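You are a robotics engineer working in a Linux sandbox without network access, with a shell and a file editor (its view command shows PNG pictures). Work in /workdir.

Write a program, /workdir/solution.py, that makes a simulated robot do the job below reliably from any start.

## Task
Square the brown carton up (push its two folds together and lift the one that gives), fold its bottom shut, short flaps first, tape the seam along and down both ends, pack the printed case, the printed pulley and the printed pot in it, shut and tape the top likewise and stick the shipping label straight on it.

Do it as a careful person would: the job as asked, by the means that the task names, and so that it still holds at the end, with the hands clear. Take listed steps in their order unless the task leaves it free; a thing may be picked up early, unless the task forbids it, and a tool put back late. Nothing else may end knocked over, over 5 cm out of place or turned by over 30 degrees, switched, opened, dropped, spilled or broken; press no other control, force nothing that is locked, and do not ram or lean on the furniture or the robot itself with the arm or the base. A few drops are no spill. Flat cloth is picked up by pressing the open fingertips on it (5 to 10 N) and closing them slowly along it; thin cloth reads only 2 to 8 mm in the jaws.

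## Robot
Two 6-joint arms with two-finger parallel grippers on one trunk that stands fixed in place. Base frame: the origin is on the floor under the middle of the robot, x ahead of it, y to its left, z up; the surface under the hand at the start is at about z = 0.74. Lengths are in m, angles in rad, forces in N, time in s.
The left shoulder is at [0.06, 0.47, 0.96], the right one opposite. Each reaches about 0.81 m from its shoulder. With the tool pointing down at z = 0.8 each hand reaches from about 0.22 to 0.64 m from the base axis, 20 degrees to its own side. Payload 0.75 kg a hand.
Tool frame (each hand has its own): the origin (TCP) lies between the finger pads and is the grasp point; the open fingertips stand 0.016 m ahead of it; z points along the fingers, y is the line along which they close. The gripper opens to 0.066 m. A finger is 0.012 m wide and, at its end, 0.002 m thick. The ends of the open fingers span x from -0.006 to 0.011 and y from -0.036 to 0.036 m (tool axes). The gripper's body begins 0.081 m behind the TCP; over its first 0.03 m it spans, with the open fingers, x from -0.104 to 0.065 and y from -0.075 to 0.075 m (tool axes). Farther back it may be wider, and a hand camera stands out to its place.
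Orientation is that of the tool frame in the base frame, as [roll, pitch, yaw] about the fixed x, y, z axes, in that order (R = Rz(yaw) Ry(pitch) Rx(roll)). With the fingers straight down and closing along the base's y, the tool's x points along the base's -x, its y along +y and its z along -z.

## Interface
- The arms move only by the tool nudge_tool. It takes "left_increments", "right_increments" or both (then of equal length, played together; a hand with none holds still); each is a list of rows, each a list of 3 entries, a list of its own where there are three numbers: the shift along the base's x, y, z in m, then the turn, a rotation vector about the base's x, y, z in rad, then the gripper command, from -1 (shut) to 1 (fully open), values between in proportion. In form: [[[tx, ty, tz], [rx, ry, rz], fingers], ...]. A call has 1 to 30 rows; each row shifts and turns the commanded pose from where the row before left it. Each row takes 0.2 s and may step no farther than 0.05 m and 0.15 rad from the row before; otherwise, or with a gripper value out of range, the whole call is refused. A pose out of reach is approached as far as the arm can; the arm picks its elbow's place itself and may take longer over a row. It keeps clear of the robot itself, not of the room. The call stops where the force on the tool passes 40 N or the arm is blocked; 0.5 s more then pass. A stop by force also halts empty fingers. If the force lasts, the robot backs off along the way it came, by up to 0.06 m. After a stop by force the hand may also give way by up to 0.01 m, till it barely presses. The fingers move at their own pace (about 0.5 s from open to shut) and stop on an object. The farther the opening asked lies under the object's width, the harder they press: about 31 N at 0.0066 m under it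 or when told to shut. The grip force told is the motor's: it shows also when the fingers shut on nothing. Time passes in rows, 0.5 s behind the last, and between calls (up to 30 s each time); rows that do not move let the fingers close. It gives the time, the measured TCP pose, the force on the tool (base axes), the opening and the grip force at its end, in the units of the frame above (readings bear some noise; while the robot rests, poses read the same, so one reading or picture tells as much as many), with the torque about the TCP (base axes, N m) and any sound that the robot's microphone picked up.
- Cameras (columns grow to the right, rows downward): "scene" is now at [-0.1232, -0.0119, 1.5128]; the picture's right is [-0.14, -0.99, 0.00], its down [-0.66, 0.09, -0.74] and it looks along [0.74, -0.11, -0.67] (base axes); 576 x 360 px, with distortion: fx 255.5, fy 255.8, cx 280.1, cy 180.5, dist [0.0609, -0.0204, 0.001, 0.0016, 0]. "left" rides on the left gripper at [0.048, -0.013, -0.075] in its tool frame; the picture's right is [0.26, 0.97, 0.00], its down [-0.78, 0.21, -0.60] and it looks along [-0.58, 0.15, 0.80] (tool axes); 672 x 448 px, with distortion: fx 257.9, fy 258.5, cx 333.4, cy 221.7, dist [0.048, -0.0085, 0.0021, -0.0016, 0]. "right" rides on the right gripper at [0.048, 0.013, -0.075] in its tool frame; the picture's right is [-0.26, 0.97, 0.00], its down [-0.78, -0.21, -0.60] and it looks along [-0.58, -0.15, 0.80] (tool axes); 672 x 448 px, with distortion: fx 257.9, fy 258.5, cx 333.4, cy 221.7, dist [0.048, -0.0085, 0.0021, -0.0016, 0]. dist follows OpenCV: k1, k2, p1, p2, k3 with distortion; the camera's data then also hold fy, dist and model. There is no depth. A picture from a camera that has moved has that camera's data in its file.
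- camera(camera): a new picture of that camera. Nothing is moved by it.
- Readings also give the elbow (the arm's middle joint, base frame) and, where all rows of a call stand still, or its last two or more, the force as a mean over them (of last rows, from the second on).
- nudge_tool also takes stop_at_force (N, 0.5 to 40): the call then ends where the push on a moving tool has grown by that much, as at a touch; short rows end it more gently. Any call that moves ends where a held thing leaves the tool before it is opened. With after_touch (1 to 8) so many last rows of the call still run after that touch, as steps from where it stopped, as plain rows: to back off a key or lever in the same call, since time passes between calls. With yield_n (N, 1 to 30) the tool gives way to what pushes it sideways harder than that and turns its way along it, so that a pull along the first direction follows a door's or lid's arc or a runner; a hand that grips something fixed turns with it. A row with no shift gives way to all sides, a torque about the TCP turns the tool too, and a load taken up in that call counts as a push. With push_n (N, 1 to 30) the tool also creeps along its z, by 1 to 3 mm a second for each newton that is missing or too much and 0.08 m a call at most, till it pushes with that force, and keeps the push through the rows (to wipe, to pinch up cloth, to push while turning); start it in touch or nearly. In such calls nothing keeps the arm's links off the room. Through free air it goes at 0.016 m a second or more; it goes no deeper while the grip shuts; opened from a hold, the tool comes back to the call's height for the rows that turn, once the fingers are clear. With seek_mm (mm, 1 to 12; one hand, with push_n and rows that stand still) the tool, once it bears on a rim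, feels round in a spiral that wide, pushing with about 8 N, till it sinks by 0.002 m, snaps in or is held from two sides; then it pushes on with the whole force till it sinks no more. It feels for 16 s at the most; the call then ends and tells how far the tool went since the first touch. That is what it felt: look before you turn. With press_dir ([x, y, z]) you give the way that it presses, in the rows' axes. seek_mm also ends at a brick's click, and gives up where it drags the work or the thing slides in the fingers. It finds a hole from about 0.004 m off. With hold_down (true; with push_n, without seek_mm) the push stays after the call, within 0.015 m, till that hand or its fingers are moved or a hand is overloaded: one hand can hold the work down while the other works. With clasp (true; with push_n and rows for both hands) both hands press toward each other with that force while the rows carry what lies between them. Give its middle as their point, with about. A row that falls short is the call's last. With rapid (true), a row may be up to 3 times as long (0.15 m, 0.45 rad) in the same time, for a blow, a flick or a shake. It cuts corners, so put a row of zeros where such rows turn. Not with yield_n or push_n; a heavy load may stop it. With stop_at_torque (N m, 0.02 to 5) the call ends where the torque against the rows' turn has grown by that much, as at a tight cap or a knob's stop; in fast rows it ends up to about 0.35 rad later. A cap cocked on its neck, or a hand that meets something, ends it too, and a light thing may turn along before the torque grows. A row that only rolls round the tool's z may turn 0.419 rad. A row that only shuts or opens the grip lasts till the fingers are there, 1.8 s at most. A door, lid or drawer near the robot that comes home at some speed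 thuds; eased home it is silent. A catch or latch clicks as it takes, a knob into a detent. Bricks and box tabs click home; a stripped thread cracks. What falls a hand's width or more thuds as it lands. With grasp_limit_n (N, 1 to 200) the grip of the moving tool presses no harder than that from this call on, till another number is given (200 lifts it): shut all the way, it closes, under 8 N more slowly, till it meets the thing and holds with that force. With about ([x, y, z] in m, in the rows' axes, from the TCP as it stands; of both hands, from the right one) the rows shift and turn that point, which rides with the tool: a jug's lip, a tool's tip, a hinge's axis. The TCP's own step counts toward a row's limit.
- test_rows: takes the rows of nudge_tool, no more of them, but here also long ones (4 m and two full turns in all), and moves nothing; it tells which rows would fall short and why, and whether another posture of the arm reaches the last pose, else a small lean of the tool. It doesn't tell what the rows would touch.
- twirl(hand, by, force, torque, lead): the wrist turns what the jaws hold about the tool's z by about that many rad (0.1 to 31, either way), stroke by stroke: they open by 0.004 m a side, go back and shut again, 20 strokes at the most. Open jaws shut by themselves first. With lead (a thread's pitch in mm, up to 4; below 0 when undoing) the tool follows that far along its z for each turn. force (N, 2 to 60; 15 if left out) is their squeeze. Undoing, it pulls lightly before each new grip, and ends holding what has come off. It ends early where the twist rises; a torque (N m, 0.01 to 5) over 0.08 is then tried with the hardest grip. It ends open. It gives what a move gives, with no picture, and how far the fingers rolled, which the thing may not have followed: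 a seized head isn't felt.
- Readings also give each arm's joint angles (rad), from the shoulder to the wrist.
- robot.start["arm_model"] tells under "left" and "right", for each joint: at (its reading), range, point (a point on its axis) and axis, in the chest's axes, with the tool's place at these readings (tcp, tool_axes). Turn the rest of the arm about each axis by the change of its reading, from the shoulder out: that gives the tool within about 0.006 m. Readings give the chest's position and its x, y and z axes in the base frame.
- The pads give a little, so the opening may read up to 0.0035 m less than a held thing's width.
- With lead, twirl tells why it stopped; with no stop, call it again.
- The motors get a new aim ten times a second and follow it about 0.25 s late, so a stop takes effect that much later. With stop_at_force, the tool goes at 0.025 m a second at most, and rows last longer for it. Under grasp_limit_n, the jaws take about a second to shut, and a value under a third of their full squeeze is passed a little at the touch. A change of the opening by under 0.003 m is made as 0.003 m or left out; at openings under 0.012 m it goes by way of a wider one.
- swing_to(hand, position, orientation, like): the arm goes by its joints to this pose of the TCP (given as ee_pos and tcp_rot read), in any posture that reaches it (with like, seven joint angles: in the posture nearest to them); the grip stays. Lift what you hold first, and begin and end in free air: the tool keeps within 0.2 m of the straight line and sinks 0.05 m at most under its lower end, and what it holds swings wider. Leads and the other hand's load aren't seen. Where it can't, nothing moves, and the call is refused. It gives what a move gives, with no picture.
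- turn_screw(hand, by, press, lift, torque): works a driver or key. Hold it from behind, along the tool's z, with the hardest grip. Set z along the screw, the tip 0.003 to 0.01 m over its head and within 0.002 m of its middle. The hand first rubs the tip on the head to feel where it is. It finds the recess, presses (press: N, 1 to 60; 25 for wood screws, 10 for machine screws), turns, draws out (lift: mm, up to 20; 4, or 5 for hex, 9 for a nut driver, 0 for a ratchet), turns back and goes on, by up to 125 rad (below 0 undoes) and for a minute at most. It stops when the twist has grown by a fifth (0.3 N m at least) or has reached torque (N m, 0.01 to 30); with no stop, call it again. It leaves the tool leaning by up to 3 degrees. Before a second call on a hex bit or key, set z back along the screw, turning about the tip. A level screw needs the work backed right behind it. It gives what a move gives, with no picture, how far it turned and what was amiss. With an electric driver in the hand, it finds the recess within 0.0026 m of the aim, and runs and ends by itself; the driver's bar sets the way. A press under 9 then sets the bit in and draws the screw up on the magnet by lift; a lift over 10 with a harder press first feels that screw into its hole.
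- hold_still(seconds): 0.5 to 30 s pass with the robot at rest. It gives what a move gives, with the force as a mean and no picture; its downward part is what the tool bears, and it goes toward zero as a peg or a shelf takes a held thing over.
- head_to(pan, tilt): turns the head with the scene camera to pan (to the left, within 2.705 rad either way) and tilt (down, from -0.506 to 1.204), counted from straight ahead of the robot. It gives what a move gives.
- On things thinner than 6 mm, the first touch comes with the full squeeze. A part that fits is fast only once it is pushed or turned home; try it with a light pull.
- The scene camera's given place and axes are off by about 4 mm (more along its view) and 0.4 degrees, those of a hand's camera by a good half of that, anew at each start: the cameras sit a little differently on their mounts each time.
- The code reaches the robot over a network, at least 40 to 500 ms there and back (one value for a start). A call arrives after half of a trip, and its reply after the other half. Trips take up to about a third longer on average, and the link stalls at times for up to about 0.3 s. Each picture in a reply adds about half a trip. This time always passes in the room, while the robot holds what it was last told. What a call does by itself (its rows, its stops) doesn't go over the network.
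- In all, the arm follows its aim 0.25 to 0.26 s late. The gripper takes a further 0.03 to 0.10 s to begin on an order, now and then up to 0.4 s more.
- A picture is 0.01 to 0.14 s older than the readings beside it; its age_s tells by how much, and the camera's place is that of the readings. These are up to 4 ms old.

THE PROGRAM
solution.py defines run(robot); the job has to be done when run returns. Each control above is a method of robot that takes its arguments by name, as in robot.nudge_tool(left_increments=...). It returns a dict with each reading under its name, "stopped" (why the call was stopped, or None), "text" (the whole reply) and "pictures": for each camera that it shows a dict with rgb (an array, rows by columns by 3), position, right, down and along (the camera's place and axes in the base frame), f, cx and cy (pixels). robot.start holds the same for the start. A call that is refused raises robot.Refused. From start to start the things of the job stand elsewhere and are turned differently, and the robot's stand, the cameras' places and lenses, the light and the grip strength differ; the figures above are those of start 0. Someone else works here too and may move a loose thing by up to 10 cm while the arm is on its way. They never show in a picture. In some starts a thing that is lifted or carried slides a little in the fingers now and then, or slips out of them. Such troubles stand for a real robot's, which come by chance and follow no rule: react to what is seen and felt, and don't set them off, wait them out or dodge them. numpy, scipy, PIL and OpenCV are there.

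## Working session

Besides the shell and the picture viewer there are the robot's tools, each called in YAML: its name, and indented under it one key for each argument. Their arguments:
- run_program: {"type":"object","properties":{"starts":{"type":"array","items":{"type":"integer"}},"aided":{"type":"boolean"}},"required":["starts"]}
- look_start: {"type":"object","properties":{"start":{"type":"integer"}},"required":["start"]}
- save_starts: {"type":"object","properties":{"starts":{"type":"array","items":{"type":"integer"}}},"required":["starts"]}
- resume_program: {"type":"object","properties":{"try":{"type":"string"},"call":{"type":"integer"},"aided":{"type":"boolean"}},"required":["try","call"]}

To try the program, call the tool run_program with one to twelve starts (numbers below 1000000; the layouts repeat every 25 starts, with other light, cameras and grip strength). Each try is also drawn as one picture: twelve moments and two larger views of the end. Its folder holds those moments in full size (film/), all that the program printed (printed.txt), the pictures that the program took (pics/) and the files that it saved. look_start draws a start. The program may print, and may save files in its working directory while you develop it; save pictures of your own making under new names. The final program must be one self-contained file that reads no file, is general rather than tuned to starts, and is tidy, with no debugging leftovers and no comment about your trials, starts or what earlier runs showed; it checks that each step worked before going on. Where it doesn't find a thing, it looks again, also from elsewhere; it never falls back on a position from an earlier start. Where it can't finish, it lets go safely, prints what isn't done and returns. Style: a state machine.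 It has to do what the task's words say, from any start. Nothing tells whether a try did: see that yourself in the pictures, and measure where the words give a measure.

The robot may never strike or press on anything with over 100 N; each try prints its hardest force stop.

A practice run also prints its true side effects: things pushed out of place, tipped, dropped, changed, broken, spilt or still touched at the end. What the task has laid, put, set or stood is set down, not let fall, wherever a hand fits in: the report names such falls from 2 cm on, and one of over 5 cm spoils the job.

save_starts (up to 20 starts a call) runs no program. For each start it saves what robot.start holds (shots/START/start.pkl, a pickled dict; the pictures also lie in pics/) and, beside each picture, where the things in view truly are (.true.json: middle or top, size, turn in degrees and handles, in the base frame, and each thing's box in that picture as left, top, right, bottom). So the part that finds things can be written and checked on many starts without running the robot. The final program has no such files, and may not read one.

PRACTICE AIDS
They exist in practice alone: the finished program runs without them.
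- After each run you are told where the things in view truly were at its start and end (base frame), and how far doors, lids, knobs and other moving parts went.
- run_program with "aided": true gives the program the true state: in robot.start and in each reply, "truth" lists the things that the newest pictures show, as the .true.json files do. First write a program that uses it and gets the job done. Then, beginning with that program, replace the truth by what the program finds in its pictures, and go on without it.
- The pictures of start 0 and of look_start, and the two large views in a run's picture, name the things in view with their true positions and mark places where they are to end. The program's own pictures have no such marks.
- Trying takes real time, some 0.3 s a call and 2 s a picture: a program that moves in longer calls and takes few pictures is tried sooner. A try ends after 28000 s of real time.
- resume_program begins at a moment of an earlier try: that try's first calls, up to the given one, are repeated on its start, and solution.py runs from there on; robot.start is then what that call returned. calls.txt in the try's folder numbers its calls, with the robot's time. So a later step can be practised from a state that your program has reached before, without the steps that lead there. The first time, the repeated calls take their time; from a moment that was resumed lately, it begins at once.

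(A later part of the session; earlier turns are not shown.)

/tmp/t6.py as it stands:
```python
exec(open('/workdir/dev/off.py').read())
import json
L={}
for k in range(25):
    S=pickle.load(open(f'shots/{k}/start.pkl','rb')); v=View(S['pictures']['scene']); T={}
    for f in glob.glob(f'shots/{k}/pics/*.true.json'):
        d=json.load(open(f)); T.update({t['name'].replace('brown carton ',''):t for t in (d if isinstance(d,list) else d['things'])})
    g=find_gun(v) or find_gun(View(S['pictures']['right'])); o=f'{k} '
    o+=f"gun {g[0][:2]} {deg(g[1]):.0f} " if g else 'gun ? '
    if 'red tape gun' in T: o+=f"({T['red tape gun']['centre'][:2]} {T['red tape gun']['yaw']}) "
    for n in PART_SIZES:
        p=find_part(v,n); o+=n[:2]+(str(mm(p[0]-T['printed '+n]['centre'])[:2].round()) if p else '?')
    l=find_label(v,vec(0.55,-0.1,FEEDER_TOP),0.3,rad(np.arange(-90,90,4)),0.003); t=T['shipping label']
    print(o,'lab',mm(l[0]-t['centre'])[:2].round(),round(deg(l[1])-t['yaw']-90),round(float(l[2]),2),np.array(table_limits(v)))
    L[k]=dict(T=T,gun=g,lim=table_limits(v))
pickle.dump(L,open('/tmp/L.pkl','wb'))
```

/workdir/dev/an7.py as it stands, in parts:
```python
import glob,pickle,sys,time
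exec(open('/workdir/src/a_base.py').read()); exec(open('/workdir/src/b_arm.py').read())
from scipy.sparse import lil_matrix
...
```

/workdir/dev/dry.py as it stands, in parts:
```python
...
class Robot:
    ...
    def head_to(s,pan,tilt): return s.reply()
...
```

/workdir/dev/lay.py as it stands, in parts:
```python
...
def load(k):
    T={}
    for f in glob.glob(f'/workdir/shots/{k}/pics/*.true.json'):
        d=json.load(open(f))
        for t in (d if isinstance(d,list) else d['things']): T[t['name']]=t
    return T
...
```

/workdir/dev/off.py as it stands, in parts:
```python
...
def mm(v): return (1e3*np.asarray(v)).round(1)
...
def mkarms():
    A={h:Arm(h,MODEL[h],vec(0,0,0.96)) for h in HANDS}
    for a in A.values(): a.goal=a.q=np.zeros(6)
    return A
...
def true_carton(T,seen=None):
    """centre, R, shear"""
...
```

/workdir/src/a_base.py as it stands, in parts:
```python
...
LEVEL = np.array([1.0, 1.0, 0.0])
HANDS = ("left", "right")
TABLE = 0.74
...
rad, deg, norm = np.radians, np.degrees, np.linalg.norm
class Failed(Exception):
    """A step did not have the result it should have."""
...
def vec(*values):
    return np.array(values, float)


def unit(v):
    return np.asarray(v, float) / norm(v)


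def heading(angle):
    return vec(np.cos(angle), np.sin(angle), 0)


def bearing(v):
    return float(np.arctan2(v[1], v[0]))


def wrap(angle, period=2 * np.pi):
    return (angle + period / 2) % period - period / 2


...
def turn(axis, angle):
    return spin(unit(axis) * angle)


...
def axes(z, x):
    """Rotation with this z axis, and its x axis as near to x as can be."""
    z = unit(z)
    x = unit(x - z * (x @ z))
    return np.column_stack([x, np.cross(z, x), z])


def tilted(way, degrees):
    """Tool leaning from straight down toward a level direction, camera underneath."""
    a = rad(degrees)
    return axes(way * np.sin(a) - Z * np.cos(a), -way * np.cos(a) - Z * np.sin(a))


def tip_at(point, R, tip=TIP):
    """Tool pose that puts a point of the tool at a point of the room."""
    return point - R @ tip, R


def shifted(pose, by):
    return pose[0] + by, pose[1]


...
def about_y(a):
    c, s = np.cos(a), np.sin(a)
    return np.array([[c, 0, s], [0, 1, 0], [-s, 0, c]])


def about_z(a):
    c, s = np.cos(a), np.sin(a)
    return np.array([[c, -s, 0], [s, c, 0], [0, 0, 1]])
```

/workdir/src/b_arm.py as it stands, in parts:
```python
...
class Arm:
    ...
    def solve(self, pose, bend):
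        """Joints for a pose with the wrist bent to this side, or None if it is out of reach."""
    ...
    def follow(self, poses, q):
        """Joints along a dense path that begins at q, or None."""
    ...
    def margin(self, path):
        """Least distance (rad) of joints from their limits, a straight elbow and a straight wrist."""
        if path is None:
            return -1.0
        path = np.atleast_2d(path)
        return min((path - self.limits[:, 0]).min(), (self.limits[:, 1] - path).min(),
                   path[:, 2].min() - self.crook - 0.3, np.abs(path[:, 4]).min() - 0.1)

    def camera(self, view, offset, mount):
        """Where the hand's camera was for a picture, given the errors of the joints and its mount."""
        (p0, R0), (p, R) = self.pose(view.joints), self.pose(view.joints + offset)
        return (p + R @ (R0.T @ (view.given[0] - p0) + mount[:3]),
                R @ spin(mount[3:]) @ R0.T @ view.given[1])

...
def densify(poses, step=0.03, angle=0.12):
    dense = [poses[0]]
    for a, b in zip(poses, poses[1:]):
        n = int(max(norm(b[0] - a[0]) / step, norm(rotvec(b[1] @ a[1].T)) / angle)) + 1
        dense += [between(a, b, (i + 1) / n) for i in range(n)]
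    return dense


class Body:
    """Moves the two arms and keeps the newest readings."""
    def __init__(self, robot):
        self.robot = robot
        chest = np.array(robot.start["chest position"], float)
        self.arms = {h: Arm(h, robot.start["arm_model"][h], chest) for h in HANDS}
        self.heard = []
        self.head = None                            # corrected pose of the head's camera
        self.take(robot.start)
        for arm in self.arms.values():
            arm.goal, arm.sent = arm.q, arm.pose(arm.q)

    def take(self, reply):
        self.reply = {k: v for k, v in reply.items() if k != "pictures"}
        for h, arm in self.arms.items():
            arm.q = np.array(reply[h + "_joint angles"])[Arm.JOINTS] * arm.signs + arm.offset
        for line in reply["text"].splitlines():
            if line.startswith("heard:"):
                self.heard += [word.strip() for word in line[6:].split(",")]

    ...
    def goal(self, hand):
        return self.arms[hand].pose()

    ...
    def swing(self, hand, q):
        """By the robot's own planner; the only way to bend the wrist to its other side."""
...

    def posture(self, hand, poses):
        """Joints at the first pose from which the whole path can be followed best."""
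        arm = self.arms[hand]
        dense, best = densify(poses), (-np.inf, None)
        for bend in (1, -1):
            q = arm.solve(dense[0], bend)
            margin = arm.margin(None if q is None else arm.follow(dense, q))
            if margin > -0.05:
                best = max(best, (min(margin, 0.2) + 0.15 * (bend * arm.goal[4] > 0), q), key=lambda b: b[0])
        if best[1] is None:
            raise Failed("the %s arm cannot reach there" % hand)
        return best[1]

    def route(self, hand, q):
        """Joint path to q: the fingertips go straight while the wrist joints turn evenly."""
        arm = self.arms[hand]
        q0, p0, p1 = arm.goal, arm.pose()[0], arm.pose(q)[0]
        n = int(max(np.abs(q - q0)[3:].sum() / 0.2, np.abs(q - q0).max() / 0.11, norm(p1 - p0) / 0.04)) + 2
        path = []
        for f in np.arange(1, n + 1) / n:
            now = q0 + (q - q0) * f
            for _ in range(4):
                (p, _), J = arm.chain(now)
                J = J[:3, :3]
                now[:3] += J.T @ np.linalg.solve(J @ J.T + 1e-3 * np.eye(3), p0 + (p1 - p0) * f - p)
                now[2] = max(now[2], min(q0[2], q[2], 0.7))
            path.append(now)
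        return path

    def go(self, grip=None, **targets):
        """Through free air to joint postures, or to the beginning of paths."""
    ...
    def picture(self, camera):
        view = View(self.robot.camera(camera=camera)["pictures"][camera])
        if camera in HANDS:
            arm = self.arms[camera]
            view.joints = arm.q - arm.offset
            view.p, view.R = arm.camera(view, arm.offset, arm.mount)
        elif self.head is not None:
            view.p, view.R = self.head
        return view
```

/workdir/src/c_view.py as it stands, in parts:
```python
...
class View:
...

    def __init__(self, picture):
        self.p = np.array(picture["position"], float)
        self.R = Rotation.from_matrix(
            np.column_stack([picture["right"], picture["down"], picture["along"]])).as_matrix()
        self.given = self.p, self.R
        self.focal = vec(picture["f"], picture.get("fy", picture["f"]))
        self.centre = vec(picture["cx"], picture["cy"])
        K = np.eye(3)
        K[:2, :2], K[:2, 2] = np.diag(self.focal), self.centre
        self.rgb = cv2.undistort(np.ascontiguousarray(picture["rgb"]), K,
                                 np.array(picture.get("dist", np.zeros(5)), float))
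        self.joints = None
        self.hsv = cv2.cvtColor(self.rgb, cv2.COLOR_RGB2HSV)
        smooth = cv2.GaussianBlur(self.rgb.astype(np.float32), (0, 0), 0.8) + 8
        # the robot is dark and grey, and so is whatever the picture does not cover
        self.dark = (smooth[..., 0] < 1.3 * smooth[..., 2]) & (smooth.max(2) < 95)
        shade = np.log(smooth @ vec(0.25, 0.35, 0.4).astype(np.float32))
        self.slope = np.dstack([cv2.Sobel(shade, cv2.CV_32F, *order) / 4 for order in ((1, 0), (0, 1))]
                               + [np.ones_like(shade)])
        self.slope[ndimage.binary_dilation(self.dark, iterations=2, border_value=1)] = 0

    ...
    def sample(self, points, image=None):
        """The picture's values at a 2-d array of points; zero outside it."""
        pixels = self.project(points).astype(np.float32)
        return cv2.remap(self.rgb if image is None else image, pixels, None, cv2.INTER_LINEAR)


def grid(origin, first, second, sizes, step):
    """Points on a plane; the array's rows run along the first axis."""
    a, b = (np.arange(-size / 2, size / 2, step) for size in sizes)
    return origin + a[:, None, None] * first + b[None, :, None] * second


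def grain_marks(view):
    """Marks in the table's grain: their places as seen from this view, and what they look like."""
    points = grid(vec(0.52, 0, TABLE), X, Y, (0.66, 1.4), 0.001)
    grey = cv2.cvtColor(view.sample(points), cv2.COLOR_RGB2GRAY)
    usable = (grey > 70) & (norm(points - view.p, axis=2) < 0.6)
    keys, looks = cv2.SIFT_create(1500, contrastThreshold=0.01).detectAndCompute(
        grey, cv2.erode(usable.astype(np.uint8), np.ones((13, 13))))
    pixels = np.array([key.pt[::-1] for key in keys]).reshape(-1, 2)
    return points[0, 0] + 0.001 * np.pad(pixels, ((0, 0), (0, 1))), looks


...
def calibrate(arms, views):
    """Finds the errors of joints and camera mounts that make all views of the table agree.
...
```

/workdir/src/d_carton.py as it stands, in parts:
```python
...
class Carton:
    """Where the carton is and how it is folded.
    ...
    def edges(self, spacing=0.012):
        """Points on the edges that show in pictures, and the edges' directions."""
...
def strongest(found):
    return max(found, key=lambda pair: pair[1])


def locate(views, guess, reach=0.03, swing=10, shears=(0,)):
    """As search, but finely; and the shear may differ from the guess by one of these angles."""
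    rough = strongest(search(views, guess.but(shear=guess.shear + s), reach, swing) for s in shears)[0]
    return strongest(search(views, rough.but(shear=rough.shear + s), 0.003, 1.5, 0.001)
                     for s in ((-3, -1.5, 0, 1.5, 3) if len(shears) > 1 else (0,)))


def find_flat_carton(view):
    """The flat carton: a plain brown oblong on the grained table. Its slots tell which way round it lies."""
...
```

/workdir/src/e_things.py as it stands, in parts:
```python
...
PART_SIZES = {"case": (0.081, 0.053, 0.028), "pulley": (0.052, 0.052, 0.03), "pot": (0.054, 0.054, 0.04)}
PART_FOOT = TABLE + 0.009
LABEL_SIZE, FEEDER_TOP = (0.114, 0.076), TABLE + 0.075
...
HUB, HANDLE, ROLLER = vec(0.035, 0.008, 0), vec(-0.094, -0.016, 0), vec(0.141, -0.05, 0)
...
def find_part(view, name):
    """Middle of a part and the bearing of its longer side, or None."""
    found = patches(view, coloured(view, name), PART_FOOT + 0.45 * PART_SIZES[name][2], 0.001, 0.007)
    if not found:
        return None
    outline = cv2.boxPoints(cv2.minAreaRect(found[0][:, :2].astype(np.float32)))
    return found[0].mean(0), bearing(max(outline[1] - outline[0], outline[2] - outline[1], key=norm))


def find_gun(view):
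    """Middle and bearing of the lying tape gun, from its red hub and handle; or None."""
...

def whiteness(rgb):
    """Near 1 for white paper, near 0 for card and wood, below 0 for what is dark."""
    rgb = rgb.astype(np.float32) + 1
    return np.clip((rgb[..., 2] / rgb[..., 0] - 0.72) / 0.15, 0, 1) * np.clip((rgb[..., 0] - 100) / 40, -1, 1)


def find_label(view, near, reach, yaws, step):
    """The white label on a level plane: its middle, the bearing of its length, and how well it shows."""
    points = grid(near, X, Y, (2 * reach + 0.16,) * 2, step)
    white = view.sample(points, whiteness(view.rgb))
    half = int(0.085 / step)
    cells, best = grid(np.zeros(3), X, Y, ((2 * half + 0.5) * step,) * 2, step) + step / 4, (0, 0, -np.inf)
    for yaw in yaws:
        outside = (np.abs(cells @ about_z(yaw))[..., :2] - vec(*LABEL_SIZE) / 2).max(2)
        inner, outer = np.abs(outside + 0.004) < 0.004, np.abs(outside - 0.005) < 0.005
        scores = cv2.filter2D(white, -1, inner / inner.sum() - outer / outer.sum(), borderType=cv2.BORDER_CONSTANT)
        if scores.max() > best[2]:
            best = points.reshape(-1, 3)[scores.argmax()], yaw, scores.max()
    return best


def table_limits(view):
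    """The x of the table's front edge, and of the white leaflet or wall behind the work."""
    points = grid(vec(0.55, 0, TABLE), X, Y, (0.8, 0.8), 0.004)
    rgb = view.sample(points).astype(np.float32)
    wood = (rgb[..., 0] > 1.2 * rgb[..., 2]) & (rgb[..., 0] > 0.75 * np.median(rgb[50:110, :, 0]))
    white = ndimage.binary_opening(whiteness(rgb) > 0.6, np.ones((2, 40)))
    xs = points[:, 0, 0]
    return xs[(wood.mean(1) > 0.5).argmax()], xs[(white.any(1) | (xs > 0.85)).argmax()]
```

```bash
cd /workdir; python3 - <<'E'
s=open('src/c_view.py').read()
s=s.replace('''    def __init__(self, picture):
        self.p = np''','''    def __init__(self, picture, gains=1.0):
        self.p = np''')
s=s.replace('''        self.rgb = cv2.undistort(np.ascontiguousarray(picture["rgb"]), K,
                                 np.array(picture.get("dist", np.zeros(5)), float))
        self.joints = None
''','''        self.raw = cv2.undistort(np.ascontiguousarray(picture["rgb"]), K,
                                 np.array(picture.get("dist", np.zeros(5)), float))
        self.joints = None
        self.develop(gains)

    def develop(self, gains):
        """Takes out the camera's brightness and colour cast, and finds the edges."""
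        self.rgb = np.clip(self.raw * gains, 0, 255).astype(np.uint8)
''')
s=s.replace('''def grain_marks(view):''','''def balance(views):
    """Gains that give the table its usual colour in the pictures of one camera."""
    points = grid(vec(0.48, 0, TABLE), X, Y, (0.36, 0.9), 0.01)
    rgb = np.vstack([view.sample(points, view.raw).reshape(-1, 3) for view in views]).astype(float)
    gains = vec(200, 168, 126) / np.percentile(rgb[(rgb[:, 0] > 1.15 * rgb[:, 2]) & (rgb[:, 0] > 70)], 70, axis=0)
    for view in views:
        view.develop(gains)
    return gains


def grain_marks(view):''')
open('src/c_view.py','w').write(s)
s=open('src/b_arm.py').read()
s=s.replace('''["pictures"][camera])
        if camera''','''["pictures"][camera], self.gains.get(camera, 1.0))
        if camera''')
s=s.replace('''        self.head = None ''','''        self.gains = {}                             # colour balance of each camera
        self.head = None ''')
open('src/b_arm.py','w').write(s)
s=open('src/e_things.py').read()
s=s.replace("PART_FOOT + 0.45 * PART","PART_FOOT + 0.55 * PART")
a=s.index('def whiteness'); 
s=s[:a]+'''def whiteness(rgb):
    """1 for white paper, 0 for card, wood and whatever is dark."""
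    rgb = rgb.astype(np.float32) + 1
    return np.clip((rgb[..., 2] / rgb[..., 0] - 0.72) / 0.12, 0, 1) * np.clip((rgb[..., 0] - 100) / 40, 0, 1)


def best_oblong(view, image, near, reach, yaws, step, pattern):
    """Where on a level plane an image fits a pattern best: place, bearing and score.

    pattern gives the weights from each cell's distance outside the label's outline and its
    place along the label.
    """
    points = grid(near, X, Y, (2 * reach + 0.18,) * 2, step)
    plane = view.sample(points, image.astype(np.float32))
    cells = grid(np.zeros(3), X, Y, ((2 * int(0.09 / step) + 0.5) * step,) * 2, step) + step / 4
    found = []
    for yaw in yaws:
        local = (cells @ about_z(yaw))[..., :2]
        plus, minus = pattern((np.abs(local) - vec(*LABEL_SIZE) / 2).max(2), local[..., 0])
        scores = cv2.filter2D(plane, -1, plus / plus.sum() - minus / minus.sum(), borderType=cv2.BORDER_CONSTANT)
        found.append((points.reshape(-1, 3)[scores.argmax()], yaw, scores.max()))
    return max(found, key=lambda f: f[2])


def find_feeder(view):
    """The label on its feeder, by the dark rim round its held end. Its bearing points to that end."""
    return best_oblong(view, view.dark & view.raw.any(2), vec(0.55, 0, FEEDER_TOP), 0.4,
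                       rad(np.arange(-90, 90, 4)), 0.003,
                       lambda out, along: ((np.abs(out - 0.01) < 0.007) & (along > -0.02), out < -0.003))


def find_label(view, near, yaw, reach=0.02, swing=10):
    """The white label near a place, by its outline."""
    return best_oblong(view, whiteness(view.rgb), near, reach, yaw + rad(np.arange(-swing, swing + 0.1, 1)), 0.001,
                       lambda out, along: (np.abs(out + 0.002) < 0.002, np.abs(out - 0.002) < 0.002))


def table_limits(view):
    """The x of the table's front edge, and of the white leaflet or wall behind the work."""
    points = grid(vec(0.55, 0, TABLE), X, Y, (0.8, 0.8), 0.004)
    rgb = view.sample(points).astype(np.float32)
    wood = (rgb[..., 0] > 1.2 * rgb[..., 2]) & (rgb[..., 0] > 130)
    white = ndimage.binary_opening(whiteness(rgb) > 0.5, np.ones((1, 30)))
    xs = points[:, 0, 0]
    return xs[(wood.mean(1) > 0.5).argmax()], xs[((white.any(1) & (xs > 0.6)) | (xs > 0.85)).argmax()]
'''
open('src/e_things.py','w').write(s)
E
sed -i "s/v=View(S\['pictures'\]\['scene'\]); T={}/v=View(S['pictures']['scene']); gn=balance([v]); T={}/; s/l=find_label(v,vec(0.55,-0.1,FEEDER_TOP),0.3,rad(np.arange(-90,90,4)),0.003)/l=find_feeder(v)/; s/print(o,'lab'/print(k,gn,'?' in o,'lab'/" /tmp/t6.py; OMP_NUM_THREADS=1 python3 /tmp/t6.py | paste - - | cut -c1-170
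```

```text
0 [1.18 1.08 1.05] True lab [-46. 113.] 11 0.9 [0.24 0.74]	1 [1.06 1.08 1.15] False lab [ 18. 602.] 9 0.73 [0.3  0.77]
2 [0.99 1.   0.98] False lab [-70. 112.] -14 0.81 [0.3  0.82]	3 [1.2  1.19 1.21] False lab [-4. -4.] -1 0.74 [0.24 0.72]
4 [0.98 0.96 0.96] True lab [-4.  3.] 6 0.86 [0.25 0.77]	5 [0.98 0.95 0.93] True lab [2. 2.] 1 0.89 [0.22 0.72]
6 [1.04 1.05 1.05] False lab [161. 595.] 5 0.82 [0.25 0.8 ]	7 [1.04 1.   0.95] False lab [ 67. -87.] 34 0.87 [0.24 0.75]
8 [1.1  1.07 1.06] False lab [ 28. 582.] 32 0.86 [0.25 0.76]	9 [1.2  1.32 1.5 ] False lab [123. 645.] 8 0.78 [0.25 0.77]
10 [1.06 1.08 1.13] False lab [181.  -9.] 31 0.84 [0.29 0.81]	11 [0.82 0.75 0.74] False lab [280. 749.] -1 0.76 [0.22 0.72]
12 [1.03 0.98 0.92] False lab [-16. 105.] -8 0.85 [0.25 0.8 ]	13 [0.93 0.92 0.9 ] False lab [220. 586.] 18 0.92 [0.24 0.85]
14 [1.03 0.99 0.89] False lab [-51. 117.] -6 0.87 [0.29 0.81]	15 [0.96 0.95 0.95] False lab [ 85. -71.] 30 0.75 [0.33 0.85]
16 [1.09 1.04 0.98] False lab [230. 615.] 2 0.83 [0.23 0.7 ]	17 [1.01 1.09 1.19] False lab [ 89. 597.] 31 0.77 [0.29 0.77]
18 [1.2  1.17 1.12] False lab [-13. 609.] 32 0.77 [0.24 0.76]	19 [1.24 1.18 1.14] False lab [-199.   18.] 76 0.72 [0.24 0.77]
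20 [1.09 1.08 1.07] False lab [ 35. 566.] -24 0.76 [0.24 0.68]	21 [1.04 1.05 1.02] False lab [234. 601.] 9 0.86 [0.25 0.77]
22 [1.06 1.05 0.98] False lab [ 29. 614.] 5 0.82 [0.26 0.78]	23 [0.92 0.88 0.84] False lab [ 45. -86.] 12 0.74 [0.24 0.73]
24 [1.02 1.02 1.02] False lab [-76. 114.] -11 0.77 [0.29 0.82]	
```

```bash
cd /workdir; python3 - <<'E'
s=open('src/e_things.py').read()
a=s.index('def best_oblong'); b=s.index('def table_limits')
s=s[:a]+'''def best_oblong(view, image, near, reach, yaws, step, fit):
    """Where on a level plane an image best shows the label: place, bearing and score.

    fit(mean, outside, x, y) gives the scores; mean(cells) is the image's mean over these cells,
    which lie so far outside the label's outline, at x along it and y across it.
    """
    points = grid(near, X, Y, (2 * reach + 0.18,) * 2, step)
    plane = view.sample(points, image.astype(np.float32))
    cells = grid(np.zeros(3), X, Y, ((2 * int(0.09 / step) + 0.5) * step,) * 2, step) + step / 4
    found = []
    for yaw in yaws:
        x, y, _ = np.moveaxis(cells @ about_z(yaw), 2, 0)
        scores = fit(lambda part: cv2.filter2D(plane, -1, part / part.sum(), borderType=cv2.BORDER_CONSTANT),
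                     np.maximum(np.abs(x) - LABEL_SIZE[0] / 2, np.abs(y) - LABEL_SIZE[1] / 2), x, y)
        found.append((points.reshape(-1, 3)[scores.argmax()], yaw, float(scores.max())))
    return max(found, key=lambda f: f[2])


def find_feeder(view):
    """The label on its feeder, by the dark rim round its held end. Its bearing points to that end."""
    def fit(mean, outside, x, y):
        rim = (np.abs(outside - 0.01) < 0.007) & (x > -0.02)
        sides = [mean(rim & side) for side in (y > 0.04, y < -0.04, x > 0.06)]
        return np.min(sides, 0) - mean(outside < -0.002)

    return best_oblong(view, view.dark & view.raw.any(2), vec(0.55, 0, FEEDER_TOP), 0.4,
                       rad(np.arange(-90, 90, 4)), 0.003, fit)


def find_label(view, near, yaw, reach=0.02, swing=10):
    """The white label near a place, by its outline."""
    def fit(mean, outside, x, y):
        return mean(np.abs(outside + 0.002) < 0.002) - mean(np.abs(outside - 0.002) < 0.002)

    return best_oblong(view, whiteness(view.rgb), near, reach,
                       yaw + rad(np.arange(-swing, swing + 0.1, 1)), 0.001, fit)


'''+s[b:]
open('src/e_things.py','w').write(s)
E
sed -i "s/print(k,gn,'?' in o,'lab'/print(k,/; s/,np.array(table_limits(v)))/,end=' | ')/" /tmp/t6.py; OMP_NUM_THREADS=1 python3 /tmp/t6.py
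```

```text
  File "/tmp/t6.py", line 14
    print(k,,mm(l[0]-t['centre'])[:2].round(),round(deg(l[1])-t['yaw']-90),round(float(l[2]),2),end=' | ')
            ^
SyntaxError: invalid syntax
```

```bash
cd /workdir; sed -i "s/print(k,,/print(k,/" /tmp/t6.py; OMP_NUM_THREADS=1 python3 /tmp/t6.py
```

```text
0 [-46. 113.] 11 0.89 | 1 [  9. 119.] -11 0.67 | 2 [-67. 112.] -18 0.77 | 3 [-19. 623.] 39 0.63 | 4 [-4.  3.] 6 0.84 | 5 [2. 2.] 1 0.88 | 6 [158. 595.] 5 0.8 | 7 [ 67. -87.] 26 0.78 | 8 [ 28. 582.] 32 0.74 | 9 [126. 645.] 8 0.74 | 10 [184.  -6.] 39 0.81 | 11 [280. 746.] 3 0.73 | 12 [-19. 105.] -8 0.82 | 13 [220. 586.] 14 0.9 | 14 [-51. 114.] 2 0.84 | 15 [ 88. -71.] 30 0.74 | 16 [233. 615.] 2 0.79 | 17 [-76.  96.] -37 0.6 | 18 [-13. 612.] 28 0.73 | 19 [-172.   42.] 36 0.55 | 20 [ 65. 608.] 24 0.61 | 21 [237. 601.] 1 0.83 | 22 [ 35. 611.] 13 0.71 | 23 [ 39. -89.] 4 0.66 | 24 [-79. 114.] -3 0.73 | 
```

```bash
cd /workdir; sed -i 's/return best_oblong(view, view.dark \& view.raw.any(2), vec(0.55, 0, FEEDER_TOP), 0.4,/return best_oblong(view, (view.dark \& view.raw.any(2)) - whiteness(view.rgb), vec(0.55, 0, FEEDER_TOP), 0.4,/' src/e_things.py; OMP_NUM_THREADS=1 python3 /tmp/t6.py
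cat > src/f_room.py <<'E'


# ---------------------------------------------------------------- room to move

def corners(xs, ys, zs):
    return np.array(list(itertools.product(xs, ys, zs)), float)


# Points on the open gripper, in the tool's axes: fingers, rail, camera, motor and wrist.
GRIPPER = np.vstack([corners([0.004], [-0.034, 0.034], [0.016]),
                     corners([-0.009, 0.02], [-0.045, 0.045], [-0.022]),
                     corners([-0.022, 0.022], [-0.075, 0, 0.075], [-0.081, -0.125]),
                     corners([0.065], [-0.025, 0.025], [-0.067, -0.09]),
                     corners([-0.104], [-0.024, 0.024], [-0.105, -0.14]),
                     corners([-0.035, 0.035], [-0.035, 0.035], [-0.17, -0.23])])


class Room:
    """The things to keep clear of, as upright boxes."""

    def __init__(self):
        self.boxes = {}
        self.front = 0.0            # x of the table's front edge
        self.put("trunk", vec(-0.025, 0, 0), 0, (0.4, 1.2), 0.833)

    def put(self, name, middle, yaw, size, top):
        self.boxes[name] = vec(*middle[:2], 0), about_z(yaw), vec(size[0] / 2, size[1] / 2, top)

    def clearance(self, points, but=()):
        least = np.inf
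        for name, (middle, R, half) in self.boxes.items():
            if name not in but:
                out = np.abs((points - middle) @ R) - half
                least = min(least, (norm(np.maximum(out, 0), axis=1) + np.minimum(out.max(1), 0)).min())
        return least


def gripper_points(poses):
    return np.vstack([p + GRIPPER @ R.T for p, R in poses])
E
cat > src/h_job.py <<'E'


# ---------------------------------------------------------------- the job

def side(hand):
    return 1 if hand == "left" else -1


def looking(place, target, roll):
    """Tool pose that puts the hand's camera at a place, with a point in the free part of its picture."""
    R = axes(target - place, -heading(roll)) @ about_y(rad(16))
    return place - R @ vec(0.048, 0, -0.075), R


# Camera place, the point on the table it looks at (y toward the hand's own side), and roll.
SURVEY = (((0.30, 0.38, 1.08), (0.42, 0.36), 0.0), ((0.44, 0.38, 1.05), (0.55, 0.32), -0.3),
          ((0.44, 0.24, 1.08), (0.44, 0.34), 0.8), ((0.48, 0.32, 1.06), (0.50, 0.18), -1.3),
          ((0.47, 0.17, 1.06), (0.62, 0.08), -0.4), ((0.41, 0.12, 1.06), (0.45, -0.12), -1.3),
          ((0.28, 0.14, 1.07), (0.38, 0.10), 0.1), ((0.30, 0.24, 1.10), (0.55, 0.16), -0.1))


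class Job:
    def __init__(self, robot):
        self.body = Body(robot)
        self.room = Room()
        self.carton = None
        self.parts = {}
        self.gun = self.label = None

    def rest_posture(self, hand):
        pose = vec(0.33, 0.45 * side(hand), 1.16), tilted(X, 25)
        return self.body.arms[hand].solve(pose, 1)

    def rest(self, *hands):
        self.body.go(**{h: self.rest_posture(h) for h in hands or HANDS})

    def survey(self):
        body = self.body
        for h in HANDS:
            body.swing(h, self.rest_posture(h))
        body.take(body.robot.head_to(pan=0, tilt=0.85))
        views = []
        for stops in zip(SURVEY, SURVEY[4:] + SURVEY[:4]):
            body.go(**{h: looking(vec(*place) * (1, side(h), 1), vec(x, y * side(h), TABLE), roll * side(h))
                       for h, (place, (x, y), roll) in zip(HANDS, stops)})
            views += [(h, body.picture(h)) for h in HANDS]
        self.rest()
        scene = body.picture("scene")
        for camera in HANDS + ("scene",):
            body.gains[camera] = balance([view for h, view in views + [("scene", scene)] if h == camera])
        counts = calibrate(body.arms, views)
        rough, strength = find_flat_carton(scene)
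        self.carton, fine = locate([view for _, view in views], rough, 0.018, 3)
        R = about_z(self.carton.yaw - rough.yaw)
        body.head = scene.p, scene.R = self.carton.centre + R @ (scene.p - rough.centre), R @ scene.R
        self.note("survey", counts, strength, fine, self.carton.centre - rough.centre)
        self.room.front, back = table_limits(scene)
        self.room.put("leaflet", vec(back + 0.1, 0, 0), 0, (0.2, 1.2), 1.0)
        self.note_things(scene)
        return "place_flat"

    def note_things(self, scene):
        self.gun = find_gun(scene)
        self.parts = {name: find_part(scene, name) for name in PART_SIZES}
        self.label = find_feeder(scene)[:2]
        middle, yaw = self.gun
        self.room.put("gun handle", middle + about_z(yaw) @ HANDLE, yaw, (0.125, 0.03), TABLE + 0.045)
        self.room.put("gun roll", middle + about_z(yaw) @ HUB, yaw, (0.1, 0.1), TABLE + 0.058)
        self.room.put("gun roller", middle + about_z(yaw) @ ROLLER, yaw, (0.04, 0.04), TABLE + 0.058)
        middle, yaw = self.label
        self.room.put("feeder", middle + 0.026 * heading(yaw), yaw, (0.12, 0.12), FEEDER_TOP)
        self.room.put("label", middle, yaw, LABEL_SIZE, FEEDER_TOP)
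        row = [place for place, _ in self.parts.values()]
        self.room.put("board", np.mean(row, 0), bearing(row[0] - row[2]), (0.3, 0.13), PART_FOOT)
        for name, (middle, yaw) in self.parts.items():
            self.room.put(name, middle, yaw, PART_SIZES[name], PART_FOOT + PART_SIZES[name][2])

    def note(self, *what):
        pass
E
cat > /tmp/t7.py <<'E'
exec(open('/workdir/dev/off.py').read())
A=mkarms()
for h in HANDS:
    a=A[h]; q=a.solve((vec(0.33,0.45*side(h),1.16),tilted(X,25)),1); print(q,a.margin(q))
    for place,(x,y),roll in SURVEY:
        P=looking(vec(*place)*(1,side(h),1),vec(x,y*side(h),TABLE),roll*side(h)); q=a.solve(P,1); print(P[0],q,round(a.margin(q),2))
print(A['left'].limits.T)
E
python3 /tmp/t7.py
```

```text
0 [-22.  62.] -77 0.92 | 1 [228. 107.] -83 0.95 | 2 [335. 130.] -110 0.86 | 3 [-10.  -7.] 3 1.43 | 4 [-4.  3.] 6 1.6 | 5 [2. 2.] 1 1.82 | 6 [-13.   1.] 5 0.93 | 7 [-8.  0.] 6 1.35 | 8 [13. -9.] 0 1.46 | 9 [ 339. -156.] 100 0.93 | 10 [352. 138.] -41 0.88 | 11 [4. 2.] -1 1.5 | 12 [404.  54.] -76 0.82 | 13 [220. 586.] 14 0.9 | 14 [345. 111.] -86 0.92 | 15 [ 88. -71.] 30 0.79 | 16 [11.  0.] -2 1.63 | 17 [344. 156.] -65 0.89 | 18 [386. 174.] -60 0.84 | 19 [-4.  3.] 0 0.98 | 20 [ 2. -1.] 0 1.39 | 21 [237. 601.] 1 0.83 | 22 [20. -1.] 1 1.49 | 23 [-12.  -8.] 8 1.08 | 24 [344.  69.] -91 0.99 | [-0.11 -0.53  1.79  0.05  1.45 -0.1 ] 0.75210816063045
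[0.35 0.38 1.01] [-0.29 -0.2   1.97 -0.04  1.3  -0.28] 0.9
[0.49 0.36 0.98] [-0.21  0.25  1.51 -0.09  1.29  0.1 ] 0.91
[0.46 0.28 1.  ] [-0.44  0.45  1.15 -0.01  1.76 -1.25] 0.43
[0.49 0.26 0.99] [-0.39  0.4   1.25 -0.14  1.46  0.92] 0.74
[0.53 0.14 1.  ] [-0.6   0.64  0.84 -0.03  1.43 -0.21] 0.35
[0.43 0.05 1.01] [-0.77  0.52  1.05 -0.26  1.3   0.55] 0.55
[0.33 0.13 1.  ] [-0.86  0.17  1.57 -0.09  1.28 -0.94] 0.92
[0.37 0.22 1.05] [-0.71 -0.11  1.79  0.08  1.1  -0.66] 1.0
[ 0.11 -0.53  1.79 -0.05  1.45  0.1 ] 0.7521462890315607
[ 0.35 -0.38  1.01] [ 0.29 -0.2   1.97  0.04  1.3   0.28] 0.9
[ 0.49 -0.36  0.98] [ 0.21  0.25  1.51  0.09  1.29 -0.1 ] 0.91
[ 0.46 -0.28  1.  ] [0.44 0.45 1.15 0.01 1.76 1.25] 0.43
[ 0.49 -0.26  0.99] [ 0.39  0.4   1.25  0.14  1.46 -0.92] 0.74
[ 0.53 -0.14  1.  ] [0.6  0.64 0.84 0.03 1.43 0.21] 0.35
[ 0.43 -0.05  1.01] [ 0.77  0.52  1.05  0.26  1.3  -0.55] 0.55
[ 0.33 -0.13  1.  ] [0.86 0.17 1.57 0.09 1.28 0.94] 0.92
[ 0.37 -0.22  1.05] [ 0.71 -0.11  1.79 -0.08  1.1   0.66] 1.0
[[-3.05 -1.82  0.03 -3.05 -1.83 -3.05]
 [ 3.05  1.22  3.11  3.05  2.2   3.05]]
```

```bash
cd /workdir; cat > src/g_paths.py <<'E'


# ---------------------------------------------------------------- paths of the hands

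def side(hand):
    return 1 if hand == "left" else -1


def from_shoulder(hand, point):
    return unit((point - vec(0.06, 0.47 * side(hand), 0)) * LEVEL)


def looking(place, target, roll):
    """Tool pose that puts the hand's camera at a place, with a point in the free part of its picture."""
    R = axes(target - place, -heading(roll)) @ about_y(rad(16))
    return place - R @ vec(0.048, 0, -0.075), R


def drag_paths(stops, height):
    """Shut fingertips on the flat carton, as it goes through these places."""
    paths = {}
    for h in HANDS:
        points = [c.foot - 0.09 * side(h) * c.u + height * Z for c in stops]
        paths[h] = [tip_at(p, tilted(from_shoulder(h, p), np.clip(250 * (norm(
            (p - vec(0.06, 0.47 * side(h), 0)) * LEVEL) - 0.47), 12, 45))) for p in points]
    return paths


TOE = vec(-0.001, 0, 0.016)     # the edge of the fingertips that faces away from the camera


def fold_poses(flat, slide, shear, squeeze, lift=0.0, lean=None):
    """Open fingertips at the carton's two folds when it has been opened so far.

    While it opens, its front wall slides to the right, which makes room on its left.
    """
    u, a = flat.u, rad(shear)
    left_fold = flat.foot + (slide * np.interp(shear, (30, 90), (0, 1)) - 0.185) * u
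    right_fold = left_fold + (0.22 + 0.146 * np.cos(a)) * u + 0.146 * np.sin(a) * Z
    lean_left = np.interp(shear, (70, 120), (22, 48))
    lean_right = np.interp(shear, (30, 100), (RIGHT_LEAN, 35))
    return {"left": tip_at(left_fold + squeeze * u + (lift + 0.01 * np.sin(rad(lean_left))) * Z,
                           tilted(u, lean_left), TOE),
            "right": tip_at(right_fold + (0.004 - squeeze) * u + (lift - 0.005) * Z, tilted(-u, lean_right), TOE)}


RIGHT_LEAN = 5


def open_paths(flat, slide):
    stages = [(2, -0.02, 0.03), (2, -0.02, 0)] + [(shear, 0, 0) for shear in (2, 45, 90, 125)]
    return {h: [fold_poses(flat, slide, *stage)[h] for stage in stages] for h in HANDS}


def opened(flat, slide):
    return flat.but(place=flat.centre + (slide - 0.075) * flat.u, shear=90)


def stand_frames(tube, goal):
    """Middle and axes of the carton while it is lifted and turned bottom up."""
    frames = []
    for angle, height in ((0, 0.0785), (16, 0.135), (35, 0.18), (60, 0.18), (92, 0.16), (92, 0.12)):
        f = np.clip((angle - 16) / 74, 0, 1)
        frames.append((tube.foot + (goal.foot - tube.foot) * f + height * Z,
                       about_z(wrap(goal.yaw - tube.yaw) * f) @ turn(tube.u, -rad(angle)) @ tube.R))
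    return frames


def stand_path(tube, goal):
    """The left hand takes the upper bottom flap of the lying carton, and stands the carton up by it."""
    a = rad(50)
    held = axes(vec(np.sin(a), np.cos(a), 0), vec(np.cos(a), -np.sin(a), 0))
    grasp = vec(0, -0.098, 0.0768)
    path = [tip_at(middle + R @ grasp, R @ held, vec(0.004, 0, 0.008)) for middle, R in stand_frames(tube, goal)]
    path[0] = tip_at(tube.centre + tube.R @ grasp, path[1][1], vec(0.004, 0, 0.008))
    back = -0.075 * tube.R @ held[:, 2]
    return [shifted(path[0], back + 0.08 * Z), shifted(path[0], back + 0.012 * Z)] + path
E
python3 - <<'E'
s=open('/workdir/src/h_job.py').read()
a=s.index('def side(hand)'); b=s.index('# Camera place')
s=s[:a]+s[b:]
s=s.replace('''    def note(self, *what):''','''    def ease(self, paths, but=()):
        """1 if the hands can follow these paths with room to spare, below 0 if not at all."""
        least = 1.0
        for h, path in paths.items():
            least = min(least, self.room.clearance(gripper_points(path), but) / 0.012)
            if least > -1:
                least = min(least, self.body.best_posture(h, path)[0] / 0.15)
        return least

    def carton_room(self, carton, but=()):
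        return self.room.clearance(carton.edges(0.035)[0], but)

    def plan_opening(self):
        """Where to open the carton, how far to slide it meanwhile, and the way there."""
        now = self.carton
        spots = [now] + [now.but(place=(x, y), yaw=rad(yaw)) for x in np.arange(0.36, 0.53, 0.015)
                         for y in np.arange(-0.2, 0.11, 0.015) for yaw in range(-125, -80, 6)]
        cost = lambda c: norm(c.centre - now.centre) + 0.15 * abs(wrap(c.yaw - now.yaw)) + 0.02 * (c is not now)
        best = (-np.inf,)
        for flat in sorted(spots, key=cost):
            if 1 - cost(flat) * 3 < best[0]:
                break
            score = min(1, self.carton_room(flat.but(place=flat.centre - 0.035 * flat.u, shear=60)) / 0.015,
                        self.carton_room(flat) / 0.008, (opened(flat, 0.05).centre[0] - self.room.front) / 0.05 - 1)
            for slide in (0.06, 0.03, 0.09):
                if score - cost(flat) * 3 <= best[0] or score < 0:
                    break
                tube = opened(flat, slide)
                ease = min(score, self.carton_room(tube.but(place=tube.centre - 0.043 * tube.u, shear=125)) / 0.015,
                           self.carton_room(tube) / 0.015, self.ease(open_paths(flat, slide)))
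                if ease - cost(flat) * 3 > best[0]:
                    ease = min(ease, self.ease({"left": stand_path(tube, self.station)}))
                if ease - cost(flat) * 3 > best[0]:
                    way = self.drag_way(flat)
                    ease = min(ease, way[0])
                    best = max(best, (ease - cost(flat) * 3, ease, flat, slide, way[1]), key=lambda b: b[0])
        return best[1:]

    def drag_way(self, goal):
        now = self.carton
        if goal is now:
            return 1, []
        ways = []
        for aside in (np.zeros(3), -0.03 * X, 0.04 * Y - 0.02 * X, 0.04 * Y, -0.03 * Y):
            stops = [now.but(place=now.centre + (goal.centre - now.centre) * f + aside * min(1, 4 * f, 4 - 4 * f),
                             yaw=now.yaw + wrap(goal.yaw - now.yaw) * f) for f in np.linspace(0, 1, 9)]
            ease = min(1, min(map(self.carton_room, stops[1:])) / 0.008 + 0.5)
            ways.append((stops, min(ease, self.ease(drag_paths(stops, 0.012))) if ease > 0 else ease))
            if ways[-1][1] >= 1:
                break
        return strongest(ways)[::-1]

    def note(self, *what):''')
s=s.replace('''        self.gun = self.label = None
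''','''        self.gun = self.label = None
        self.station = Carton((0.395, -0.075), rad(-40), -1)
''')
open('/workdir/src/h_job.py','w').write(s)
s=open('/workdir/src/b_arm.py').read()
a=s.index('    def posture(self'); b=s.index('    def route(self')
s=s[:a]+'''    def best_posture(self, hand, poses):
        """The joints at the first pose from which the whole path can be followed best, with their margin."""
        arm = self.arms[hand]
        dense, best = densify(poses, 0.06, 0.25), (-np.inf, -1.0, None)
        for bend in (1, -1):
            q = arm.solve(dense[0], bend)
            margin = arm.margin(None if q is None else arm.follow(dense, q))
            if margin > -0.05:
                best = max(best, (min(margin, 0.2) + 0.1 * (bend * arm.goal[4] > 0), margin, q), key=lambda b: b[0])
        return best[1:]

    def posture(self, hand, poses):
        q = self.best_posture(hand, poses)[1]
        if q is None:
            raise Failed("the %s arm cannot reach there" % hand)
        return q

'''+s[b:]
open('/workdir/src/b_arm.py','w').write(s)
E
cat >> dev/off.py <<'E'
class FakeRobot:
    start=pickle.load(open('/workdir/shots/0/start.pkl','rb'))
def layout_job(k):
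    L=pickle.load(open('/workdir/dev/L.pkl','rb'))[k]; T=L['T']; j=Job(FakeRobot()); c,R,th=true_carton(T)
    j.carton=Carton(c,bearing(R[:,0]),0,2); j.room.front,back=L['lim']; j.room.put("leaflet", vec(back + 0.1, 0, 0), 0, (0.2, 1.2), 1.0)
    g=L['gun'] or (vec(0.42,-0.34,0.769),0.0)
    if 'red tape gun' in T: g=vec(*T['red tape gun']['centre']),rad(T['red tape gun']['yaw'])
    t=T['shipping label']; G=globals(); old=G['find_gun'],G['find_part'],G['find_feeder']
    G['find_gun']=lambda v:g; G['find_part']=lambda v,n:(vec(*T['printed '+n]['centre']),rad(T['printed '+n]['yaw'])); G['find_feeder']=lambda v:(vec(*t['centre']),rad(t['yaw']+90),1)
    j.note_things(None); G['find_gun'],G['find_part'],G['find_feeder']=old
    for h in HANDS: j.body.arms[h].goal=j.rest_posture(h)
    return j
E
cp /tmp/L.pkl dev/L.pkl; cat > /tmp/t8.py <<'E'
exec(open('/workdir/dev/off.py').read())
for k in range(25):
    j=layout_job(k); t=time.time(); r=j.plan_opening()
    if not r: print(k,'none'); continue
    e,f,s,w=r; print(k,round(time.time()-t,1),round(e,2),j.carton.centre[:2],round(deg(j.carton.yaw)),'->',mm(f.centre-j.carton.centre)[:2].round(),round(deg(f.yaw)),s,len(w))
E
OMP_NUM_THREADS=1 timeout 500 python3 /tmp/t8.py
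```

```text
(no output)
```

```bash
cd /workdir; cat > /tmp/t9.py <<'E'
exec(open('/workdir/dev/off.py').read())
for k in (1,5,8,19):
    j=layout_job(k); flat=j.carton; tube=opened(flat,0.06)
    t=time.time(); print(k,j.carton_room(flat),j.carton_room(flat.but(place=flat.centre - 0.035 * flat.u, shear=60)),time.time()-t)
    for n,P in (('open',open_paths(flat,0.06)),('stand',{'left':stand_path(tube,j.station)}),('drag',drag_paths([flat],0.012))):
        for h,p in P.items():
            t=time.time(); m,q=j.body.best_posture(h,p); t=time.time()-t
            print('  ',n,h,round(m,2),q,round(t,3),[(b,int(1e3*j.room.clearance(gripper_points(p),set(j.room.boxes)-{b}))) for b in j.room.boxes if j.room.clearance(gripper_points(p),set(j.room.boxes)-{b})<0.012])
a=j.body.arms['left']
for P in stand_path(tube,j.station): print(P[0],P[1][:,2],a.solve(P,1),a.solve(P,-1))
E
OMP_NUM_THREADS=1 timeout 100 python3 -u /tmp/t9.py
```

```text
1 0.016807436107948402 0.04831237248034719 0.0023343563079833984
   open left 0.36 [-0.62  0.68  1.55 -0.46  0.73  1.24] 0.002 []
   open right 0.59 [ 0.37  0.55  1.75  0.11  0.81 -1.31] 0.002 []
   stand left 0.25 [-1.24  0.3   2.08 -0.59 -0.71 -1.39] 0.002 []
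   drag left 0.16 [-0.88  0.82  1.45 -0.    0.26  0.  ] 0.0 []
   drag right 0.53 [ 0.63  0.64  1.66 -0.    0.63  0.  ] 0.0 []
5 -0.007335582305770166 0.026245508378027527 0.0022125244140625
   open left 0.41 [-0.47  0.62  1.67 -0.5   0.89  1.82] 0.001 []
   open right 0.24 [ 0.92  0.33  2.18  0.04  0.56 -0.28] 0.004 [('trunk', 11)]
   stand left -0.0 [-0.86 -0.09  2.66  0.56 -0.89 -2.08] 0.003 []
   drag left 0.55 [-0.87  0.67  1.61  0.    0.66 -0.  ] 0.0 []
   drag right 0.46 [ 0.99  0.58  1.79  0.    0.56 -0.  ] 0.0 []
8 0.003857327270222956 0.01789998672962705 0.0020771026611328125
   open left 0.34 [-0.64  0.7   1.5  -0.45  0.75  1.22] 0.001 [('board', 3), ('case', 6)]
   open right 0.61 [ 0.35  0.51  1.82  0.12  0.78 -1.32] 0.001 []
   stand left 0.25 [-1.25  0.32  2.04 -0.59 -0.69 -1.38] 0.002 []
   drag left 0.12 [-0.9   0.83  1.44  0.    0.22 -0.  ] 0.001 []
   drag right 0.49 [ 0.62  0.61  1.73 -0.    0.59  0.  ] 0.0 []
19 0.050131313278656164 0.09979284576076783 0.002098560333251953
   open left 0.5 [-0.39  0.51  1.88 -0.58  0.71  1.68] 0.001 []
   open right 0.56 [ 0.68  0.56  1.72  0.09  0.8  -0.88] 0.001 [('gun roll', 10)]
   stand left 0.16 [-1.09 -0.04  2.6  -0.19 -0.82 -1.68] 0.002 []
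   drag left 0.55 [-0.77  0.67  1.61 -0.    0.65 -0.  ] 0.0 []
   drag right 0.5 [ 0.87  0.72  1.52 -0.    0.61  0.  ] 0.0 []
[0.27 0.12 0.98] [ 0.57 -0.8  -0.18] [-1.09 -0.04  2.6   2.95  0.82  1.46] [-1.09 -0.04  2.6  -0.19 -0.82 -1.68]
[0.27 0.12 0.91] [ 0.57 -0.8  -0.18] [-1.09  0.27  2.62  2.99  1.14  1.39] [-1.09  0.27  2.62 -0.15 -1.14 -1.75]
[0.32 0.06 0.9 ] [ 0.57 -0.8  -0.18] [-1.05  0.42  2.35  3.03  1.02  1.4 ] [-1.05  0.42  2.35 -0.11 -1.02 -1.74]
[0.34 0.06 0.98] [ 0.57 -0.8  -0.18] [-0.98  0.18  2.28  3.1   0.71  1.38] [-0.98  0.18  2.28 -0.04 -0.71 -1.76]
[0.37 0.02 1.04] [ 0.65 -0.66 -0.37] [-1.06  0.14  1.9   1.86  0.26  2.25] [-1.06  0.14  1.9  -1.28 -0.26 -0.89]
[ 0.41 -0.01  1.05] [ 0.65 -0.52 -0.56] [-1.03  0.31  1.51  0.68  0.47  2.96] [-1.03  0.31  1.51 -2.46 -0.47 -0.18]
[ 0.44 -0.01  1.  ] [ 0.57 -0.51 -0.64] [-0.96  0.41  1.46  0.41  0.45  2.58] [-0.96  0.41  1.46 -2.73 -0.45 -0.57]
[ 0.44 -0.01  0.96] [ 0.57 -0.51 -0.64] [-0.96  0.45  1.52  0.53  0.35  2.44] [-0.96  0.45  1.52 -2.61 -0.35 -0.7 ]
```

```bash
cd /workdir; python3 - <<'E'
s=open('/workdir/src/h_job.py').read()
s=s.replace('{"left": stand_path(tube, self.station)}))','{"left": stand_path(tube, tube)[:4]}))')
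s=s.replace("best = (-np.inf,)\n        for flat","best = (-0.5,)\n        for flat")
open('/workdir/src/h_job.py','w').write(s)
E
OMP_NUM_THREADS=1 timeout 300 python3 -u /tmp/t8.py
```

```text
0 57.5 0.6 [ 0.44 -0.13] -85 -> [-15.  16.] -89 0.06 9
1 0.1 1 [ 0.45 -0.09] -88 -> [0. 0.] -88 0.06 0
2 0.1 0.95 [ 0.47 -0.05] -107 -> [0. 0.] -107 0.03 0
3 0.3 0.88 [ 0.45 -0.07] -108 -> [0. 0.] -108 0.09 0
4 10.5 0.68 [ 0.41 -0.14] -106 -> [0. 0.] -106 0.09 0
5 18.2 0.71 [0.35 0.  ] -113 -> [73. 38.] -113 0.06 9
6 none
7 84.3 0.14 [ 0.46 -0.16] -97 -> [-20. -24.] -101 0.03 9
8 6.7 0.78 [ 0.45 -0.1 ] -89 -> [-14.  -6.] -89 0.09 9
9 0.1 1 [ 0.4  -0.18] -89 -> [0. 0.] -89 0.06 0
```

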